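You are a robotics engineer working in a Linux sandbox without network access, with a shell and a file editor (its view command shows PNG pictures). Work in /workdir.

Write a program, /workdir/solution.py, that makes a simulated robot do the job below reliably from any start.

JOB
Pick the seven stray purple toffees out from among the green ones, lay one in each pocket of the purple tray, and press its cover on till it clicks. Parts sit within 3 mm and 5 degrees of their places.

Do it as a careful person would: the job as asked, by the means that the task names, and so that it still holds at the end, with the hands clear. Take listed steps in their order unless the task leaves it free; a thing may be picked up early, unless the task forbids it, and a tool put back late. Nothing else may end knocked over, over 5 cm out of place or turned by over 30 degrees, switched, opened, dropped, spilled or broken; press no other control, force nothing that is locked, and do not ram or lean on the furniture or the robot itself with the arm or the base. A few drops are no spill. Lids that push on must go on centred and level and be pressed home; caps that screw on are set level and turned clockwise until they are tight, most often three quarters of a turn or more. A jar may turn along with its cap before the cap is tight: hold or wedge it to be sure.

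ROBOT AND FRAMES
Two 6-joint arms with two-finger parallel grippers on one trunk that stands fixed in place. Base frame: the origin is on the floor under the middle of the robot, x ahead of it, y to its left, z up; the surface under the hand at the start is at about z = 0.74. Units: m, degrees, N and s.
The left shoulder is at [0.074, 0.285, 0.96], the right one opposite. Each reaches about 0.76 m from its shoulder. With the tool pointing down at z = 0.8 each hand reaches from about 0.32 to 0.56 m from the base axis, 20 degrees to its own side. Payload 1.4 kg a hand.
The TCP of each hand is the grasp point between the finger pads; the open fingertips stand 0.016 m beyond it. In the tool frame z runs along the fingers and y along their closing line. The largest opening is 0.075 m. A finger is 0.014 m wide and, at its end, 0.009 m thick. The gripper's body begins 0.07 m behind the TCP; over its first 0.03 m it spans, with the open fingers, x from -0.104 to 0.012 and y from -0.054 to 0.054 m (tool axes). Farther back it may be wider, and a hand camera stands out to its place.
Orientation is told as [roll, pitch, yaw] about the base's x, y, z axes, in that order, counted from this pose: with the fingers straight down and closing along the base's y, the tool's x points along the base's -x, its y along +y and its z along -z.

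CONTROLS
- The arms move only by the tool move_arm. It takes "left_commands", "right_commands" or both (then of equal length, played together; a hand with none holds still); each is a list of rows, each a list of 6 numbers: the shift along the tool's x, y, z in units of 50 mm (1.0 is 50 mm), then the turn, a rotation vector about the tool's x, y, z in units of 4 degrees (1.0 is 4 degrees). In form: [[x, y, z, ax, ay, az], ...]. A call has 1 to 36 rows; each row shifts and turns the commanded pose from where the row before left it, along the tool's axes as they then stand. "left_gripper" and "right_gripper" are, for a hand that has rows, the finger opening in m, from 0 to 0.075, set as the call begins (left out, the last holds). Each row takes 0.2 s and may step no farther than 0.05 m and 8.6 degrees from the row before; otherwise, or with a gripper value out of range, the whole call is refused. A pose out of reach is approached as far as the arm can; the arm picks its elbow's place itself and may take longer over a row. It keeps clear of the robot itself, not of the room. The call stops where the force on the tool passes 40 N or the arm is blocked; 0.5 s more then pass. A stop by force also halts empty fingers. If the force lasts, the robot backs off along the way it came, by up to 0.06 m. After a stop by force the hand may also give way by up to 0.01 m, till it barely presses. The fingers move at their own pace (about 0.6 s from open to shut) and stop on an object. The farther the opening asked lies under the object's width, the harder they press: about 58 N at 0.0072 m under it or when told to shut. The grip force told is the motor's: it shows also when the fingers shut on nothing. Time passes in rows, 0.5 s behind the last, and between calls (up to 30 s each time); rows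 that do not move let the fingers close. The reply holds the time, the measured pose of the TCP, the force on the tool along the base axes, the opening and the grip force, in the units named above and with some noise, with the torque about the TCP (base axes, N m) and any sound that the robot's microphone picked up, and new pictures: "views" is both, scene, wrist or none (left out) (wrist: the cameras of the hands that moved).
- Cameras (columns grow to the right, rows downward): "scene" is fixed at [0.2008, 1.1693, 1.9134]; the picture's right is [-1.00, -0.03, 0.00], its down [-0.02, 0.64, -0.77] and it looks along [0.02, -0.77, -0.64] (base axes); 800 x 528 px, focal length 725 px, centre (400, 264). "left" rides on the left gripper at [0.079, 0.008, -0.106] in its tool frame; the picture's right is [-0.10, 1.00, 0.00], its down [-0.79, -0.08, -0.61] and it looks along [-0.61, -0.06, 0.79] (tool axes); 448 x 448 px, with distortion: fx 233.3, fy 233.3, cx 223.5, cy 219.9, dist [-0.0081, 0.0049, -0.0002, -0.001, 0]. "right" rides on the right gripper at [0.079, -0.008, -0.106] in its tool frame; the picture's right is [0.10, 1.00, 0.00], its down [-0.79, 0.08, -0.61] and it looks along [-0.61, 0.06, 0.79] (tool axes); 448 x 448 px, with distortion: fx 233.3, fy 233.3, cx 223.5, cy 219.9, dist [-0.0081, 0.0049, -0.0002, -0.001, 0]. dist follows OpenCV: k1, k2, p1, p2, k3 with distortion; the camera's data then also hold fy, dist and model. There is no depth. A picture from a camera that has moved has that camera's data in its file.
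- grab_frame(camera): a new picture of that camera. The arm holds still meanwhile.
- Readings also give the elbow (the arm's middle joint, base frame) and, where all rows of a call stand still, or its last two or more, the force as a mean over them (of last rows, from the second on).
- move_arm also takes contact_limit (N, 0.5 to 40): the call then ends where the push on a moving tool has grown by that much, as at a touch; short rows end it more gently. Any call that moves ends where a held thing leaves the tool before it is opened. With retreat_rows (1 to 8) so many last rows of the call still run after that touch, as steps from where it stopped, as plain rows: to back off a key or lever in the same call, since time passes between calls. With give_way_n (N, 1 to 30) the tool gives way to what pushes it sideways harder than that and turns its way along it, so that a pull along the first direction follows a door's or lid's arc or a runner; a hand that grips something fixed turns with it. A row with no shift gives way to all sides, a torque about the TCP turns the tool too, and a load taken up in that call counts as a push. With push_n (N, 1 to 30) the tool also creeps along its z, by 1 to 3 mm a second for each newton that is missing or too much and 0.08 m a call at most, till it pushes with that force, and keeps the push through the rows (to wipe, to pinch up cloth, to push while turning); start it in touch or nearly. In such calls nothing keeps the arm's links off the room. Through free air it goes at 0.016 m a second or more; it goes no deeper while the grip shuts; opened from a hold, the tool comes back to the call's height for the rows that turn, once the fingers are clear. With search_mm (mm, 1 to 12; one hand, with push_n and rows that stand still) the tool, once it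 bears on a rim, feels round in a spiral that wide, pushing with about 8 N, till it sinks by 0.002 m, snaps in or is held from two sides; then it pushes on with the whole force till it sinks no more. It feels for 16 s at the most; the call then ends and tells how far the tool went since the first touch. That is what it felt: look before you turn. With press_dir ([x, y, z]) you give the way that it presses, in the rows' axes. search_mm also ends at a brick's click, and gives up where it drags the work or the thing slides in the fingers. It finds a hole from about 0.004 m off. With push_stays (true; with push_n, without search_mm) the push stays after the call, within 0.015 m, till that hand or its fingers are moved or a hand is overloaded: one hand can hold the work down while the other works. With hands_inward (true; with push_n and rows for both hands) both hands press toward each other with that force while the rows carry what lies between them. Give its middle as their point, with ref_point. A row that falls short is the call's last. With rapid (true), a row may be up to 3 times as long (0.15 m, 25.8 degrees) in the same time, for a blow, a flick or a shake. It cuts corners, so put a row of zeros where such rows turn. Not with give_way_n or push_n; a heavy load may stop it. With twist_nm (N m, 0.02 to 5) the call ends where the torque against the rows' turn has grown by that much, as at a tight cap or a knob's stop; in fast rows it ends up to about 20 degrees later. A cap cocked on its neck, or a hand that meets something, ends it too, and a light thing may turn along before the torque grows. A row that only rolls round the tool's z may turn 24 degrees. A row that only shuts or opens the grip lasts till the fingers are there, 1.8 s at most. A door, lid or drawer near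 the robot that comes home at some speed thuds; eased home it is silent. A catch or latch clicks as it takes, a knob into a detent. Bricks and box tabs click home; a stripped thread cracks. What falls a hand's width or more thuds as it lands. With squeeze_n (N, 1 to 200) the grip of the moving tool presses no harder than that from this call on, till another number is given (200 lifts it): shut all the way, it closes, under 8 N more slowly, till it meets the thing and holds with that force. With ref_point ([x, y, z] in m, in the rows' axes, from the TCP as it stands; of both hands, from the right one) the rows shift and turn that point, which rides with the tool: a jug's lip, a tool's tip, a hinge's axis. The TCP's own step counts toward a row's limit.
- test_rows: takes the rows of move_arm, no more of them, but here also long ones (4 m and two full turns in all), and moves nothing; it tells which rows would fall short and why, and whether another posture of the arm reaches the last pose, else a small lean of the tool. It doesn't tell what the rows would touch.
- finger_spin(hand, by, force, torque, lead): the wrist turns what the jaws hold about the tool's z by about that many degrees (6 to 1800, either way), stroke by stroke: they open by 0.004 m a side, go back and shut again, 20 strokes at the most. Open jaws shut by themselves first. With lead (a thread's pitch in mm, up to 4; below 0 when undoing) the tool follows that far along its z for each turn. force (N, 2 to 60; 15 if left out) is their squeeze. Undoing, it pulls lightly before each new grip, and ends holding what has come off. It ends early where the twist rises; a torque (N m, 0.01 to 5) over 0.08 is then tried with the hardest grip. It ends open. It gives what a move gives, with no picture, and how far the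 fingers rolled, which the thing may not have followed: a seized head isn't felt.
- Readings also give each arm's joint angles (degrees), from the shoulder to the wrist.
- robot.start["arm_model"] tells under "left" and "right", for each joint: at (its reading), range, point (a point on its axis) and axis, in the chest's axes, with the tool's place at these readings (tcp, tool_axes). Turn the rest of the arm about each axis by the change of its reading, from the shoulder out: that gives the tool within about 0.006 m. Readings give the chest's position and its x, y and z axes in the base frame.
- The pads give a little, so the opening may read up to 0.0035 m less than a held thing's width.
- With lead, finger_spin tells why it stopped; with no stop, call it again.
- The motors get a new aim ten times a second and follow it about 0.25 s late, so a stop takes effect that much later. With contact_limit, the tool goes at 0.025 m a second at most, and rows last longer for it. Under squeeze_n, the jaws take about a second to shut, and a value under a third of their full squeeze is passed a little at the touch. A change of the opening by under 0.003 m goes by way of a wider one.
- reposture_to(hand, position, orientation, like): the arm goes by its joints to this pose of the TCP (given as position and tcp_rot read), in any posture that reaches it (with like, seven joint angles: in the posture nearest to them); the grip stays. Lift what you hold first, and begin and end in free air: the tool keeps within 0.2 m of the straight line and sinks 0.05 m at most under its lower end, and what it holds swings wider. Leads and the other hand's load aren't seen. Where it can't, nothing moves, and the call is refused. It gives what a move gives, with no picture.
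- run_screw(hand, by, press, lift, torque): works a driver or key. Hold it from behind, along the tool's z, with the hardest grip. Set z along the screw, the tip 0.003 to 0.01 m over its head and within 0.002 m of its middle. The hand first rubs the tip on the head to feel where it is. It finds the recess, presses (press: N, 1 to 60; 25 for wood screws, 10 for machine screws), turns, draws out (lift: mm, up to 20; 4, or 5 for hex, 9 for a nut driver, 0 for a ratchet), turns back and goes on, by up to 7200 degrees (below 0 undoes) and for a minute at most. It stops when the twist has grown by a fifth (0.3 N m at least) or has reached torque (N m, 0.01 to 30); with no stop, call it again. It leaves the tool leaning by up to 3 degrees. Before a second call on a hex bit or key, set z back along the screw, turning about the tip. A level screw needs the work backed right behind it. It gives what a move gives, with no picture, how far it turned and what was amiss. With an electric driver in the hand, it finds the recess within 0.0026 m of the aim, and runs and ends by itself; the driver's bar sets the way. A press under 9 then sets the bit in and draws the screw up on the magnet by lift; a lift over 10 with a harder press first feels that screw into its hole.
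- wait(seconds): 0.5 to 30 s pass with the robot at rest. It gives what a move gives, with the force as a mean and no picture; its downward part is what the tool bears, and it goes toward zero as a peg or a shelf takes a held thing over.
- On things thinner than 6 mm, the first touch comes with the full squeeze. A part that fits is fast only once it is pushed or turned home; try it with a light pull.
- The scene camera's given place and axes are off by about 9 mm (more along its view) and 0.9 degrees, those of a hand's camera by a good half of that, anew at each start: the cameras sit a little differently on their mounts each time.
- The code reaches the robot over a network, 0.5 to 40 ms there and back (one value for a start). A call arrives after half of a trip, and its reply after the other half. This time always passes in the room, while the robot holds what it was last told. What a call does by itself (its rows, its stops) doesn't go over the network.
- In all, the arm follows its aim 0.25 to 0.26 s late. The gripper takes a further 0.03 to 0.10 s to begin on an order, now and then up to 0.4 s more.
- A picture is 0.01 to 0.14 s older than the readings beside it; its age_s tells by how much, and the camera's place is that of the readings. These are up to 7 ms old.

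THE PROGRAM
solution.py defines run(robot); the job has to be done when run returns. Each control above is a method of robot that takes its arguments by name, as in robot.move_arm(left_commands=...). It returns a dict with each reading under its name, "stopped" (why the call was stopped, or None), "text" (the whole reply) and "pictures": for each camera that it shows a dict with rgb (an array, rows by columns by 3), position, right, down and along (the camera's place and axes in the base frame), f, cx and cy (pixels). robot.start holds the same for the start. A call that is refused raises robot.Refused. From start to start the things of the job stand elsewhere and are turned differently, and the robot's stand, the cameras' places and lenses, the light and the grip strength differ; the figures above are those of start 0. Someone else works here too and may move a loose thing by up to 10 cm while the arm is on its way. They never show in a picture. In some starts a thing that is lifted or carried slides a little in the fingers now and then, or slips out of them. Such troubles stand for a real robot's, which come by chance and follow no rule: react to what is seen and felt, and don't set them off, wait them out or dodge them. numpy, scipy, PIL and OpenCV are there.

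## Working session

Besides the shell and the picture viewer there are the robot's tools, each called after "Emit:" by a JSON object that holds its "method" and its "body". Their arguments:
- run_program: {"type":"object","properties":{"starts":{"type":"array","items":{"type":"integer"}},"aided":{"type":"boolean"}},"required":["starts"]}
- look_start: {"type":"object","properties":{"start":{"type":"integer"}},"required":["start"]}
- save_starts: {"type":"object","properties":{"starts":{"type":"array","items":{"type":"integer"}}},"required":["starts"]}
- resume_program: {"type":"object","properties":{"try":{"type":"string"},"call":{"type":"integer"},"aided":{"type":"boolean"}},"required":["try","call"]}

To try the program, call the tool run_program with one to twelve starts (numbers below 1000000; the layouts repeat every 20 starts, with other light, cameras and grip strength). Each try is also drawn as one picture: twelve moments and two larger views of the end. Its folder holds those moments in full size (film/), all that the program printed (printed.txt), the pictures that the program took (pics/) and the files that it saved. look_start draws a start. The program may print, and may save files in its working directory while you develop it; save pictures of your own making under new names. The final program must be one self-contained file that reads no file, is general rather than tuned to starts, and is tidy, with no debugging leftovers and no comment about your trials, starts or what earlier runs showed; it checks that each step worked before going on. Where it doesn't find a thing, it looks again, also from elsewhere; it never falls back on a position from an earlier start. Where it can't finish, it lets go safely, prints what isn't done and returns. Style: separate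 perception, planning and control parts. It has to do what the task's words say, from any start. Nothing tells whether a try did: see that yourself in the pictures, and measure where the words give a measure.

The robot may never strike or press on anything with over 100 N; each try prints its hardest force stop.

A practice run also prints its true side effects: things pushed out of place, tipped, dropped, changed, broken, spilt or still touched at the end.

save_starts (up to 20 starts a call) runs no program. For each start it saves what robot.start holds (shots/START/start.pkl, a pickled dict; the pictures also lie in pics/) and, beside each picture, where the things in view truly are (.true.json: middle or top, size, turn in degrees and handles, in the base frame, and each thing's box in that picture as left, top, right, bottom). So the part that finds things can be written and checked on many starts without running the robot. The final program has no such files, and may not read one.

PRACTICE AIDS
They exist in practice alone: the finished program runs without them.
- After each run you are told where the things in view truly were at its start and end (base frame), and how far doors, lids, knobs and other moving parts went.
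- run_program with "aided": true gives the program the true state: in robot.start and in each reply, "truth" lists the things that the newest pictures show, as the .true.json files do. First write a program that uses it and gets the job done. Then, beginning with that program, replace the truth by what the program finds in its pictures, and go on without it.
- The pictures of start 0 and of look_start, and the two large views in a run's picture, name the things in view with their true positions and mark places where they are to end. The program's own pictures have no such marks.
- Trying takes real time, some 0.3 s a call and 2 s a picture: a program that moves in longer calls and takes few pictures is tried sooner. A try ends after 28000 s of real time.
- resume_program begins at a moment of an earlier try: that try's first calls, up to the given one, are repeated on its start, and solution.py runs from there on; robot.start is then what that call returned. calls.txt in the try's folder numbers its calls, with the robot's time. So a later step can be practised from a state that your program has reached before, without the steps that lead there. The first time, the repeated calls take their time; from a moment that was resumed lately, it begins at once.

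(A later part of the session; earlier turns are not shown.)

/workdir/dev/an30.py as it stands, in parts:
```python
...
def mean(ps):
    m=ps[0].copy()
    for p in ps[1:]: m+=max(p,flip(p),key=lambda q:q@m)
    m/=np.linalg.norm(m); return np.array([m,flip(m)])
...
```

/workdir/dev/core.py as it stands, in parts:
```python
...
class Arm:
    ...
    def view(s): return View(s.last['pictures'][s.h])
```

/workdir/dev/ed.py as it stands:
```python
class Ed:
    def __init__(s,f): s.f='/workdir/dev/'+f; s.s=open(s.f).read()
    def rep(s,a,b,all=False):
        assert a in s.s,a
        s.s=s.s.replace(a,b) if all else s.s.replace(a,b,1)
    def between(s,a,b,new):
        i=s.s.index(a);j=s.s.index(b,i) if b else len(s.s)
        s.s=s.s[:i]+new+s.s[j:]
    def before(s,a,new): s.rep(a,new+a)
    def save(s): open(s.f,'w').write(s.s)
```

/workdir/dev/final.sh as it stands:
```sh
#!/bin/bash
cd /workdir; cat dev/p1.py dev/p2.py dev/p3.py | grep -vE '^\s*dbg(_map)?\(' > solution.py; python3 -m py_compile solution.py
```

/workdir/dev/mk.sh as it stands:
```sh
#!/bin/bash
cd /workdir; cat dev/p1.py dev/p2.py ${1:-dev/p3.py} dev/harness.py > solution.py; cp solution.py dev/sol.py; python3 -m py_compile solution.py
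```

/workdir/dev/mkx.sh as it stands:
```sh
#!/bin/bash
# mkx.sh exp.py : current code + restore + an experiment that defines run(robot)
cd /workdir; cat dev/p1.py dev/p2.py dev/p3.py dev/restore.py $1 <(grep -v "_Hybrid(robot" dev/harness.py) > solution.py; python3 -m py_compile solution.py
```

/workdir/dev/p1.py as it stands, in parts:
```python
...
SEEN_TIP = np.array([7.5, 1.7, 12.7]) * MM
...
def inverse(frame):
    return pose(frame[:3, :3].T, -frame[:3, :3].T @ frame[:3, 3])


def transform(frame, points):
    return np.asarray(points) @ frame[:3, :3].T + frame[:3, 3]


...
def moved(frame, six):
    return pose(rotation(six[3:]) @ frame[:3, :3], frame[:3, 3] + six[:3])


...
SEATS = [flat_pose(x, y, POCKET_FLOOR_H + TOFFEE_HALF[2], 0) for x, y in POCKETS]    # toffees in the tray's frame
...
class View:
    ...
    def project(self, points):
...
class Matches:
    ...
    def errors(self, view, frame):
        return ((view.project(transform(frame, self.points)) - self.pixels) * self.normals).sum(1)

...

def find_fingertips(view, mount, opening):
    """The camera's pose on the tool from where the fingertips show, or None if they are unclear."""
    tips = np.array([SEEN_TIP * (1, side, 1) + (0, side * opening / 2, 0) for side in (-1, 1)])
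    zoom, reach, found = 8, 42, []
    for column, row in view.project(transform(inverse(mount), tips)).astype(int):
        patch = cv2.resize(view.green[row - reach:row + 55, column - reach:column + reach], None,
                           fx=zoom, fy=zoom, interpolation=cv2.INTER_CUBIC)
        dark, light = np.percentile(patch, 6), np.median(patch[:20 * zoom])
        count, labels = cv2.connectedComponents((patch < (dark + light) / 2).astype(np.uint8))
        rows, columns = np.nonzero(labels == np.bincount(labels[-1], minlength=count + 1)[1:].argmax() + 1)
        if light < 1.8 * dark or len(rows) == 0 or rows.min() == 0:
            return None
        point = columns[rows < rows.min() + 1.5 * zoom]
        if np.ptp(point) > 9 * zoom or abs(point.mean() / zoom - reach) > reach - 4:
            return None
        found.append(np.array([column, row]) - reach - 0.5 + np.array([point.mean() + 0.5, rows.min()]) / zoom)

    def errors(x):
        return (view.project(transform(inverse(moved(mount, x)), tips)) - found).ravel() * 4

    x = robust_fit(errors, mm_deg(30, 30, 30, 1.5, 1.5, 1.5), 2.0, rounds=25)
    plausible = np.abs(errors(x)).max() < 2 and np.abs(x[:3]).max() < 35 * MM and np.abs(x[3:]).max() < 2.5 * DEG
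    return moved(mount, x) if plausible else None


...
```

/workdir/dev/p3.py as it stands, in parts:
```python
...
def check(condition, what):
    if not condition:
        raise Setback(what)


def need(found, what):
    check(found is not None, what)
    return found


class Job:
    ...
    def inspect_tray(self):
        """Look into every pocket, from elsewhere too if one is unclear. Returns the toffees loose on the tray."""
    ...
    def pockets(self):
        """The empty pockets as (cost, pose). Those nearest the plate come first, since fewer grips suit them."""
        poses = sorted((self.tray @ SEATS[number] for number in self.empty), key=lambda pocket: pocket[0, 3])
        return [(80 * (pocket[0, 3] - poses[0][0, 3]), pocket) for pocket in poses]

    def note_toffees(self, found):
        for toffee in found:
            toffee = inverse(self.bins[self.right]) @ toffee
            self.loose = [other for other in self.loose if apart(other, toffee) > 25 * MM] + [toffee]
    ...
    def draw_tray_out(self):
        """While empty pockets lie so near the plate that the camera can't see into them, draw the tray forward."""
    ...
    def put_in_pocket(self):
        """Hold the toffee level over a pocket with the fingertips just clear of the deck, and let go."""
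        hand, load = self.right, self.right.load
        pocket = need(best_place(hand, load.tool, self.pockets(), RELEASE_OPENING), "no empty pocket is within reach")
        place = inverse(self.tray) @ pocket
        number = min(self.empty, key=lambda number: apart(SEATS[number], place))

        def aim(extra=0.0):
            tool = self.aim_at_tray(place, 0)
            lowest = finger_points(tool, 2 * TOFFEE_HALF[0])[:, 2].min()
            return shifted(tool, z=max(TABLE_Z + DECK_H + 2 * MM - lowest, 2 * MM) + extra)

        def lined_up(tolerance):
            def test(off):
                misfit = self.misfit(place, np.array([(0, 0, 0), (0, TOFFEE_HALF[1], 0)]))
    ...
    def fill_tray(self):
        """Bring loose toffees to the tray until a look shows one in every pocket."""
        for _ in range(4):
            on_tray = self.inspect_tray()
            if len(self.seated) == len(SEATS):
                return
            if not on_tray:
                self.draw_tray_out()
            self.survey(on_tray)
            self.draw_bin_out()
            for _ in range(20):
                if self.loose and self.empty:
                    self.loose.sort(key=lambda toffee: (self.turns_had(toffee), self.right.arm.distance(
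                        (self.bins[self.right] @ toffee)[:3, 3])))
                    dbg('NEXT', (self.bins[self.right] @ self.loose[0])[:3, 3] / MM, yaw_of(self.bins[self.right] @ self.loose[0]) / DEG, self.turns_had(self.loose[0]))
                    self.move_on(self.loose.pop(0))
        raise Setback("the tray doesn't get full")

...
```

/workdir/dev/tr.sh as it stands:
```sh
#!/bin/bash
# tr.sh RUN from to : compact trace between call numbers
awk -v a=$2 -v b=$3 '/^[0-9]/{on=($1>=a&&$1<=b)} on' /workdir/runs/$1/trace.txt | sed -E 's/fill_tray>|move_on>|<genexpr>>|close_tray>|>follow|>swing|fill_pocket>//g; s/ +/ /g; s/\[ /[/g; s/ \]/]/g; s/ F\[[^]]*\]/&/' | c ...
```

```bash
cd /workdir; cat tmp/an75.txt; dev/tr.sh 047_start127 33 130 170 | grep -v "level\|print\|OFFSET\|bin score" | head -120
```

```text
028_start40 right old 1.8 0.1 0.0 new 2.6 0.1 0.0
028_start41 left old 0.3 0.0 new - 0.2
028_start43 left old 0.2 3.0 - 11.7 0.0 new 0.2 3.1 - 11.7 0.0
028_start45 left old - - 0.3 1.6 0.0 new - - 0.3 1.7 0.0
028_start53 right old 1.8 0.1 0.0 new 1.7 0.1 0.0
028_start56 left old - 1.0 0.6 0.0 new - 1.8 0.6 0.2
033_start82 left old - 28.3 1.0 0.0 new - - 1.1 0.1
033_start83 left old 0.1 5.4 - 8.7 0.0 new 0.1 - - - 0.1
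033_start97 left old - - 0.2 1.2 0.0 new - - 0.2 1.2 0.0
033_start98 left old - 0.9 0.0 new 1.0 0.9 0.0
034_start102 left old 0.1 13.4 0.0 new 0.0 - 0.0
034_start106 left old - 0.1 7.8 0.0 new - 0.2 7.6 -
034_start108 left old 0.0 - 0.0 new - - 0.0
034_start112 left old 0.1 0.0 new 0.1 -
035_start121 right old - - - - - - - - new 1.0 0.8 0.9 0.9 1.0 1.0 - 0.0
035_start133 left old - 0.1 12.0 - 0.0 new 0.1 0.1 10.2 - -
87 [ 1.2  0.6 -2.7] [4.4 3.2 5.3] [12.5  7.6 18.2] [ 0  0 55 23  3  5  0  0  1]
34 425.1 persist>centre_toffees>inspect_tray>look_at r [0.3596, -0.5599, 0.8557] [-2.4, 9.6, -41.1] F[-0.4, 1.1, 0.0] w0.0049 g0.1 
 # POCKETS [6] [0, 1, 2, 3, 4, 5] [0]
36 429.9 persist>centre_toffees>inspect_tray>look_at r [0.3167, -0.5269, 0.8564] [-2.4, 19.6, -41.8] F[1.5, -1.9, -1.2] w0.0049 g0.1 
 # POCKETS [6] [0, 1, 2, 3, 4, 5] []
 # toffee [274.53 -491.23 783.92] 114.13 0.75 None
 # toffee [346.26 -480.35 768.01] 113.09 0.86 None
 # toffee [286.68 -524.68 760.06] 109.27 0.56 [288.47 -526.21 758. 114.75]
 # toffee [304.83 -569.28 753.11] 114.39 0.78 None
 # toffee [364.58 -519.45 765.67] 115.18 0.56 [364.31 -517.9 758. 113.25]
 # toffee [307.48 -605.11 756.34] 24.44 0.5 None
 # tray draw 219.53 False
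38 434.6 persist>centre_toffees>survey>locate_bin>look_at r [0.2889, -0.2601, 0.9084] [-2.1, 0.2, 11.8] F[1.3, 0.2, 0.2] w0.0049 g0.1 
40 443.2 persist>centre_toffees>survey>look_at r [0.3271, -0.1536, 0.8964] [-0.9, -0.8, 29.4] F[-0.7, -0.5, -0.3] w0.0049 g0.0 
41 443.9 persist>centre_toffees>survey>look_at r [0.3271, -0.1536, 0.8964] [-0.9, -0.8, 29.4] F[-0.9, -0.4, 0.7] w0.0049 g0.0 
43 447.3 persist>centre_toffees>survey>look_at r [0.3592, -0.3019, 0.8968] [-0.8, -0.4, 0.7] F[0.1, 0.5, -0.8] w0.0049 g0.0 
 # toffee [338.79 -465.44 768.37] 113.76 0.75 None
 # toffee [357.26 -514.08 755.36] 111.7 0.47 [358.02 -515.11 752. 113.25]
45 450.6 persist>centre_toffees>survey>look_at r [0.2691, -0.2973, 0.9001] [-0.8, -0.1, 1.8] F[0.7, -0.9, 1.6] w0.0049 g0.2 
 # toffee [336.47 -470.87 765.21] 112.83 0.94 None
 # toffee [264.45 -479.12 766.77] 114.06 0.78 None
 # toffee [293.73 -504.81 750.13] 26.43 0.47 None
47 454.1 persist>centre_toffees>survey>look_at r [0.2615, -0.385, 0.8971] [-0.6, -0.4, -21.8] F[-0.6, 0.0, -0.6] w0.0049 g0.1 
 # toffee [353.47 -515. 766.85] 114.23 0.94 None
 # toffee [267.1 -486.51 763.19] 115.06 0.89 None
 # toffee [299.26 -561.36 768.43] 114.26 0.92 None
 # toffee [339.97 -478.91 762.1] 113.99 0.89 None
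 # toffee [333.69 -598.62 752.91] 23.7 0.53 None
49 457.7 persist>centre_toffees>survey>look_at r [0.4136, -0.3885, 0.8966] [-0.7, -0.9, -13.2] F[-1.3, 0.1, -0.5] w0.0049 g0.2 
50 458.4 persist>centre_toffees>survey>look_at r [0.4136, -0.3885, 0.8966] [-0.7, -0.9, -13.2] F[-2.2, -0.1, 0.6] w0.0049 g0.2 
 # toffee [344.89 -473. 757.54] 113.29 0.64 [344.42 -474.17 752. 114.]
 # toffee [358.41 -505.29 772.21] 114.31 0.92 None
 # toffee [387.7 -570.92 765.91] 114.4 0.69 [392.11 -585.84 752. 120.75]
 # toffee [309.06 -542.09 758.01] 28.59 0.22 None
52 463.0 persist>centre_toffees>survey>look_at r [0.2666, -0.2395, 0.899] [-0.4, -0.1, 17.4] F[1.7, 0.2, 0.7] w0.0049 g0.0 
53 463.7 persist>centre_toffees>survey>look_at r [0.2666, -0.2395, 0.899] [-0.4, -0.1, 17.4] F[0.8, 0.0, -0.1] w0.0049 g0.1 
55 467.2 persist>centre_toffees>survey>look_at r [0.4181, -0.2383, 0.8981] [-0.6, -1.4, 10.6] F[-1.9, 0.2, -0.7] w0.0049 g0.1 
57 472.1 persist>centre_toffees>survey>look_at r [0.264, -0.5303, 0.8958] [-0.9, -0.4, -47.9] F[0.9, -1.1, 0.1] w0.0049 g0.2 
 # toffee [344.7 -484.44 764.44] 113.86 0.86 None
 # toffee [272.99 -491.29 762.08] 113.28 0.83 None
 # toffee [358.18 -522.33 769.42] 114.09 0.83 None
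 # toffee [308.77 -615.41 752.13] 23.96 0.42 None
 # toffee [282.66 -527.04 762.77] 114.23 0.56 [290.62 -532.05 752. 111.75]
 # toffee [283.32 -559.21 759.77] 23.69 0.39 None
 # toffee [312.56 -542.53 755.29] 23.98 0.36 None
 # toffee [398.69 -588.55 756.37] 113.94 0.56 [402.79 -592.87 752. 120.]
59 476.9 persist>centre_toffees>survey>look_at r [0.4145, -0.5328, 0.8977] [-0.7, -1.0, -33.3] F[-1.9, 1.7, -0.6] w0.0049 g0.1 
 # toffee [395.18 -578.63 763.07] 120.38 0.97 None
 # toffee [310.24 -561.8 770.57] 115.92 0.64 [308.87 -565.39 752. 116.25]
 # toffee [351.69 -476.33 765.12] 114.07 0.5 [349.84 -474.71 752. 114.75]
 # toffee [366.44 -514.44 754.15] 114.59 0.97 None
 # toffee [328.22 -596.69 776.83] 114.12 0.92 None
61 483.7 persist>centre_toffees>survey>look_at r [0.2691, -0.092, 0.8978] [-0.5, -0.3, 45.6] F[1.2, 0.4, -0.4] w0.0049 g0.1 
63 487.3 persist>centre_toffees>survey>look_at r [0.4192, -0.0913, 0.9002] [-0.7, -1.3, 31.1] F[-2.1, -1.9, 0.1] w0.0049 g0.0 
64 488.0 persist>centre_toffees>survey>look_at r [0.4192, -0.0913, 0.9003] [-0.7, -1.3, 31.1] F[-2.8, -0.3, -1.6] w0.0049 g0.0 
66 493.6 persist>centre_toffees>survey>look_at r [0.4135, -0.5819, 0.8548] [-0.8, -10.2, -38.1] F[1.4, -1.1, -0.4] w0.0049 g0.0 
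 # toffee [397.79 -577.83 764.35] 119.83 0.86 None
 # toffee [331.44 -595.72 777.93] 113.64 0.92 None
 # toffee [369.74 -515.45 765.84] 116.0 0.58 [369.62 -514.32 758. 117.]
 # NEXT [397.79 -577.83 764.35] 119.83 0
68 496.0 persist>centre_toffees>plan>examine>look_at r [0.4162, -0.5912, 0.854] [-0.8, -1.6, -39.1] F[-2.9, 2.0, -0.1] w0.0049 g0.0 
69 496.7 persist>centre_toffees>plan>examine>look_at r [0.4162, -0.5912, 0.854] [-0.8, -1.6, -39.1] F[-1.8, 1.9, -0.8] w0.0049 g0.0 
 # toffee [396.14 -578.81 762.82] 120.23 0.86 None
 # plan right 98 16 cost 2.0 grip 1.8 w 0.042 lean -10 tilt 0 wall 4.3 nb 16.6
71 501.6 persist>centre_toffees>pick r [0.3966, -0.578, 0.8356] [1.0, 9.5, -149.1] F[1.8, -0.6, -0.3] w0.0418 g0.1 
72 502.4 persist>centre_toffees>pick r [0.3966, -0.578, 0.8356] [1.0, 9.5, -149.1] F[0.5, -1.2, 0.3] w0.0418 g0.1 
 # toffee [397.89 -583.95 764.47] 120.3 0.92 None
74 504.4 persist>centre_toffees>pick>go r [0.4011, -0.5845, 0.805] [1.7, 9.7, -149.1] F[0.1, -0.6, 0.0] w0.0418 g0.0 
 # toffee [398.27 -583.91 764.48] 120.32 0.81 None
 # steer [-4.33 -0.29 -7.87 0.37 0.17 -0.29]
76 506.2 persist>centre_toffees>pick>steer>nudge r [0.3961, -0.5859, 0.7967] [1.4, 9.6, -149.7] F[0.0, -0.2, 1.0] w0.0418 g0.0 
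 # toffee [397.92 -584.5 764.08] 120.21 0.86 None
 # steer [0.32 0.52 0.02 0.17 -0.07 0.15]
 # toffee [397.92 -584.51 764.07] 120.21 0.86 None
 # steer [0.32 0.52 -9.99 0.17 -0.07 0.15]
78 508.2 persist>centre_toffees>pick>steer>nudge r [0.3948, -0.585, 0.7867] [1.3, 9.8, -149.7] F[0.4, -0.1, 0.1] w0.0418 g0.1 
 # toffee [398.14 -584.63 764.29] 120.28 0.83 None
 # steer [1.84 -0.51 0.23 -0.02 0.06 0.21]
 # toffee [398.15 -584.63 764.29] 120.28 0.83 None
 # steer [1.85 -0.51 -8.76 -0.02 0.06 0.21]
80 510.1 persist>centre_toffees>pick>reach_down>steer>nudge r [0.3947, -0.5842, 0.7767] [0.7, 9.8, -149.3] F[0.0, 1.1, -0.3] w0.0418 g0.1 
 # toffee [397.66 -584.4 763.79] 120.1 0.86 None
 # steer [1.45 -1.07 0.73 -0.53 -0.23 -0.48]
82 513.3 persist>centre_toffees>pick>grip r [0.396, -0.5844, 0.7762] [0.7, 9.8, -149.3] F[-0.1, 0.1, -0.1] w0.0305 g19.5 
 # toffee [398.05 -583.46 763.75] 121.18 0.83 None
 # grip [0.25 2.2 9.32] planned [0. 1.74 10.5]
84 515.5 persist>centre_toffees>pick>rise r [0.3953, -0.583, 0.8383] [0.2, 9.7, -149.4] F[0.6, 0.0, -0.6] w0.0305 g19.7 
 # held 0.85 0.93 0.64
 # slipped [1.75 -5.62 1.25] 0.96
 # refit [0.05 1.2 -3.67 -3.39 0.02 -0.13] 0.89 True
 # measured 0.89 0.89 [0.03 -0.28 0.52 -0.47 0.51 -0.08]
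85 517.7 persist>centre_toffees>put_in_pocket r [0.3925, -0.5543, 0.8311] [3.3, 5.9, -115.6] F[-3.1, 4.3, 0.0] w0.0146 g0.0 stopped in row 7 (right hand): the held thing 
86 518.5 persist>centre_toffees>put_in_pocket r [0.3932, -0.5542, 0.8309] [3.3, 5.7, -115.6] F[-0.7, -0.1, -0.7] w0.0 g16.5 
87 519.2 persist>centre_toffees>put_in_pocket r [0.3933, -0.5542, 0.8309] [3.4, 5.8, -115.6] F[-0.5, 0.5, 0.1] w0.0 g16.5 
89 522.9 persist>centre_toffees>inspect_tray>look_at r [0.367, -0.5567, 0.86] [-0.3, 8.2, -40.4] F[-2.5, 1.9, -0.3] w0.004 g0.1 
 # POCKETS [] [0, 1, 2, 3, 4, 5] [0, 6]
91 526.8 persist>centre_toffees>inspect_tray>look_at r [0.3914, -0.5602, 0.8757] [-1.4, -5.3, -38.1] F[1.8, -0.2, 0.7] w0.004 g0.0 
92 527.5 persist>centre_toffees>inspect_tray>look_at r [0.3914, -0.5602, 0.8757] [-1.4, -5.3, -38.1] F[0.9, -1.4, -0.3] w0.004 g0.0 
 # POCKETS [] [0, 1, 2, 3, 4, 5] [0, 6]
94 529.9 persist>centre_toffees>inspect_tray>look_at r [0.2977, -0.5024, 0.8716] [-1.3, 4.1, -40.5] F[1.3, -1.4, -0.5] w0.004 g0.0 
 # POCKETS [] [0, 1, 2, 3, 4, 5] [6]
96 532.8 persist>centre_toffees>inspect_tray>look_at r [0.381, -0.5612, 0.8784] [-1.3, -10.3, -39.0] F[-0.5, 0.4, -0.7] w0.004 g0.0 
97 533.5 persist>centre_toffees>inspect_tray>look_at r [0.381, -0.5612, 0.8784] [-1.3, -10.3, -39.0] F[-1.1, 0.6, 0.1] w0.004 g0.0 
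 # POCKETS [] [0, 1, 2, 3, 4, 5] [6]
 # toffee [350.36 -478.06 768.97] 114.07 0.58 [351.86 -476.31 758. 114.75]
 # toffee [365.83 -515.25 771.27] 114.56 0.75 None
 # toffee [310.53 -561.55 771.07] 114.6 0.69 [311.87 -564.05 758. 115.5]
 # toffee [405.25 -577.58 762.05] 44.4 0.97 None
 # toffee [327.33 -594.36 779.81] 113.58 0.92 None
99 538.0 persist>centre_toffees>survey>locate_bin>look_at r [0.2951, -0.269, 0.9123] [-1.3, -1.6, 9.1] F[1.7, 0.0, 0.7] w0.004 g0.0 
101 546.2 persist>centre_toffees>inspect_tray>look_at r [0.364, -0.5593, 0.8551] [-0.9, 8.6, -40.1] F[5.6, -3.6, -0.3] w0.004 g0.1 
102 546.9 persist>centre_toffees>inspect_tray>look_at r [0.3644, -0.5586, 0.8546] [-0.8, 8.7, -40.0] F[-1.7, 0.4, -0.2] w0.004 g0.2 
103 547.7 persist>centre_toffees>inspect_tray>look_at r [0.3644, -0.5586, 0.8546] [-0.8, 8.7, -40.0] F[-0.2, 0.4, -0.2] w0.004 g0.1 
 # POCKETS [] [0, 1, 2, 3, 4, 5] [0, 6]
105 552.1 persist>centre_toffees>inspect_tray>look_at r [0.3898, -0.5627, 0.8742] [-1.3, -5.4, -38.2] F[1.9, -1.3, 0.6] w0.004 g0.1 
106 552.9 persist>centre_toffees>inspect_tray>look_at r [0.3898, -0.5627, 0.8741] [-1.3, -5.3, -38.2] F[2.3, -1.5, 0.0] w0.004 g0.0 
 # POCKETS [] [0, 1, 2, 3, 4, 5] [0, 6]
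108 555.3 persist>centre_toffees>inspect_tray>look_at r [0.2986, -0.5031, 0.873] [-1.3, 4.1, -40.2] F[1.4, -0.9, 0.2] w0.004 g0.0 
109 556.0 persist>centre_toffees>inspect_tray>look_at r [0.2986, -0.5031, 0.8729] [-1.3, 4.1, -40.2] F[0.7, -0.4, 0.1] w0.004 g0.1 
 # POCKETS [] [0, 1, 2, 3, 4, 5] [6]
111 559.0 persist>centre_toffees>inspect_tray>look_at r [0.379, -0.5605, 0.8794] [-1.4, -10.4, -38.8] F[0.5, -1.0, 1.3] w0.004 g0.0 
```

```bash
cd /workdir/dev; python3 - <<'E'
from ed import Ed
e=Ed('p3.py')
e.rep('''        """The empty pockets as (cost, pose). Those nearest the plate come first, since fewer grips suit them."""
        poses = sorted((self.tray @ SEATS[number] for number in self.empty), key=lambda pocket: pocket[0, 3])
''','''        """The empty pockets as (cost, pose). Those nearest the plate come first, since fewer grips suit them.

        If none shows, they are those that a loose toffee hides.
        """
        numbers = self.empty or set(range(len(SEATS))) - set(self.seated)
        poses = sorted((self.tray @ SEATS[number] for number in numbers), key=lambda pocket: pocket[0, 3])
''')
e.rep('''        hand, load = self.right, self.right.load
        pocket = need(''','''        hand, load = self.right, self.right.load
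        if not self.empty:
            self.inspect_tray()
            check(self.empty, "no pocket is empty")
        pocket = need(''')
e.rep("if self.loose and self.empty:","if self.loose and len(self.seated) < len(SEATS):")
e.rep("            if not on_tray:\n                self.draw_tray_out()","            if self.empty and not on_tray:\n                self.draw_tray_out()")
e.save()
e=Ed('p1.py')
e.between('def find_fingertips','''    def errors(x):
        return (view.project(transform(inverse(moved(mount, x)), tips))''','''def finger_end(view, column, row):
    """Where a dark finger that comes from below ends near this pixel, or None. The search widens step by step."""
    zoom = 8
    for reach in (24, 34, 44):
        patch = cv2.resize(view.green[row - reach:row + 55, column - reach:column + reach], None,
                           fx=zoom, fy=zoom, interpolation=cv2.INTER_CUBIC)
        dark, light = np.percentile(patch, 6), np.median(patch[:20 * zoom])
        count, labels = cv2.connectedComponents((patch < (dark + light) / 2).astype(np.uint8))
        if light > 1.8 * dark and labels[-1].any():
            rows, columns = np.nonzero(labels == np.bincount(labels[-1], minlength=count)[1:].argmax() + 1)
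            point = columns[rows < rows.min() + 1.5 * zoom]
            if rows.min() > 0 and np.ptp(point) < 9 * zoom and abs(point.mean() / zoom - reach) < reach - 4:
                return np.array([column, row]) - reach - 0.5 + np.array([point.mean() + 0.5, rows.min()]) / zoom
    return None


def find_fingertips(view, mount, opening):
    """The camera's pose on the tool from where the fingertips show, or None if they are unclear."""
    tips = np.array([SEEN_TIP * (1, side, 1) + (0, side * opening / 2, 0) for side in (-1, 1)])
    found = [finger_end(view, *pixel) for pixel in view.project(transform(inverse(mount), tips)).astype(int)]
    if any(end is None for end in found):
        return None

''')
e.save()
E
grep -n "room = pockets\|before, pockets" p3.py; cd ..; timeout 570 python3 dev/an75.py
```

```text
291:            before, pockets = self.tray, [pocket for _, pocket in self.pockets()]
292:            room = pockets[0][0, 3] - PLATE_X if pockets else np.inf
295:            draw = needed and plan_tray_draw(self.right, before, pockets, self.locate_cover(), wanted)
028_start43 left old 0.2 3.0 - 11.7 0.0 new 0.2 3.0 0.2 11.7 0.0
028_start45 left old - - 0.3 1.6 0.0 new 0.2 - 0.3 1.5 0.1
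028_start53 right old 1.8 0.1 0.0 new 1.7 0.2 0.0
028_start54 left old - 0.1 0.0 new 0.3 0.1 0.1
033_start82 left old - 28.3 1.0 0.0 new - 28.3 1.0 0.3
033_start83 left old 0.1 5.4 - 8.7 0.0 new 0.2 - 0.9 - 0.0
033_start90 left old - 0.2 0.0 new 0.6 0.2 0.1
033_start91 left old - 0.0 0.0 new 0.3 0.0 0.0
033_start93 left old - 0.2 0.0 new 0.3 0.3 0.0
033_start97 left old - - 0.2 1.2 0.0 new 0.1 - 0.2 1.2 0.0
033_start98 left old - 0.9 0.0 new 1.0 1.0 0.1
034_start102 left old 0.1 13.4 0.0 new 0.0 - 0.0
034_start106 left old - 0.1 7.8 0.0 new 0.1 0.2 7.7 0.0
035_start121 right old - - - - - - - - new 0.9 0.7 0.8 0.8 0.9 0.9 - 0.0
035_start133 right old 0.4 - 0.0 new 0.4 1.2 0.0
035_start133 left old - 0.1 12.0 - 0.0 new 0.1 0.1 15.6 0.2 0.1
035_start136 left old - 0.4 0.0 new 0.5 0.5 0.0
87 [ 1.2  0.6 -2.7] [4.4 3.2 5.3] [12.5  7.6 18.1] [ 0  0 55 23  3  5  0  0  1]
```

```bash
cd /workdir; echo "'035_start127_274',[[(6,24,0,6)],[(6,20,0,50)]]" > tmp/opt.txt; dev/mkx.sh dev/e52.py
```

```text
(no output)
```

Emit:
{"method": "resume_program", "body": {"try": "035_start127", "call": 274}}

```text
start 127: the program ran to its end; ended at 887 s after 351 calls; force stops 0; side effects: none; picture: runs/048_start127/film.png
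truly, at the start (base frame, m): tasting tray middle [0.335, -0.53, 0.747], turned -64.0 degrees; purple toffee middle [0.24, -0.134, 0.752], turned 172.0 degrees; purple toffee middle [0.235, -0.281, 0.752], turned 168.0 degrees; purple toffee middle [0.334, -0.094, 0.752], turned -11.0 degrees; purple toffee middle [0.319, -0.193, 0.752], turned 134.0 degrees; purple toffee middle [0.322, -0.331, 0.752], turned -83.0 degrees; purple toffee middle [0.401, -0.139, 0.752], turned 9.0 degrees; purple toffee middle [0.417, -0.252, 0.752], turned -177.0 degrees; tray cover middle [0.602, -0.401, 0.765], turned -100.0 degrees; stand post middle [0.343, 0.055, 0.795], turned -90.0 degrees; green toffee middle [0.408, -0.349, 0.752], turned -94.0 degrees; green toffee middle [0.413, -0.309, 0.752], turned 98.0 degrees; green toffee middle [0.326, -0.278, 0.752], turned -87.0 degrees; green toffee middle [0.242, -0.344, 0.752], turned 99.0 degrees; green toffee middle [0.255, -0.079, 0.752], turned -89.0 degrees; stand post middle [0.343, 0.125, 0.795], turned -90.0 degrees
truly, at the end (base frame, m): tasting tray middle [0.335, -0.53, 0.747], turned -64.0 degrees; purple toffee middle [0.294, -0.526, 0.754], turned 116.0 degrees; purple toffee middle [0.274, -0.484, 0.754], turned 116.0 degrees; purple toffee middle [0.349, -0.474, 0.754], turned -64.0 degrees; purple toffee middle [0.333, -0.604, 0.754], turned 117.0 degrees; purple toffee middle [0.313, -0.566, 0.754], turned -66.0 degrees; purple toffee middle [0.387, -0.553, 0.754], turned -63.0 degrees; purple toffee middle [0.367, -0.513, 0.754], turned 117.0 degrees; tray cover middle [0.602, -0.401, 0.765], turned -100.0 degrees; orange lollipop middle [0.271, 0.5, 0.788], turned 137.0 degrees; brown lollipop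 middle [0.334, 0.497, 0.788], turned -129.0 degrees; green toffee middle [0.408, -0.349, 0.752], turned -94.0 degrees; green toffee middle [0.242, -0.344, 0.752], turned 99.0 degrees; green lollipop middle [0.401, 0.496, 0.788], turned -35.0 degrees; stand shelf middle [0.243, 0.315, 0.749], turned -90.0 degrees; green toffee middle [0.413, -0.309, 0.752], turned 98.0 degrees
first {0: [-1.2, 1.2, -0.0], 1: [-4.2, -1.5, 0.7], 2: [-1.5, -0.3, 2.2], 3: [-0.2, 0.7, 0.7], 4: [-0.2, 0.8, 0.0], 5: [-1.7, 0.2, 1.5], 6: [-1.5, 0.3, 2.2]} []
displaced [(6, 24, 0, 6)] call 31 {0: [-1.2, 1.3, 0.0], 1: [-4.2, -1.5, 0.8], 2: [-1.7, -0.3, 1.5], 3: [-0.5, 0.8, 1.5], 4: [-0.2, 0.8, 0.0], 5: [-1.7, 0.3, 1.5]} [6]
True
centred call 189 {0: [-1.2, 1.2, 0.0], 1: [0.5, 0.5, 0.8], 2: [0.0, -0.8, -1.5], 3: [-0.3, 0.7, 0.8], 4: [-0.2, 1.0, -0.7], 5: [-2.0, 0.2, 0.8], 6: [-1.8, 0.3, 0.0]} []
displaced [(6, 20, 0, 50)] call 232 {0: [-1.2, 1.5, 0.8], 1: [0.2, 0.5, 0.7], 2: [-0.2, -0.5, -1.5], 3: [-0.5, 0.8, 0.7], 4: [-0.3, 1.0, 0.0], 5: [-2.0, 0.3, 0.7]} []
Trying again: the hand won't settle
True
centred call 351 {0: [-1.2, 1.5, 0.8], 1: [0.5, 0.5, 0.0], 2: [0.0, -0.8, -1.5], 3: [-0.5, 0.7, 0.7], 4: [-0.3, 0.8, 0.7], 5: [-0.5, 0.5, 2.2], 6: [-0.5, 0.3, 0.7]} []
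```

```bash
cd /workdir; for i in 1 2 3; do cp dev/p$i.py dev/p${i}_v14.py; done; dev/final.sh; python3 dev/lint.py; awk 'length>120' solution.py; cp solution.py dev/final_v3.py; dev/mk.sh
```

```text
unused global run
unused local whole_tray_shows view
unused local some_wall_shows view
unused local three_walls_show view
[]
```

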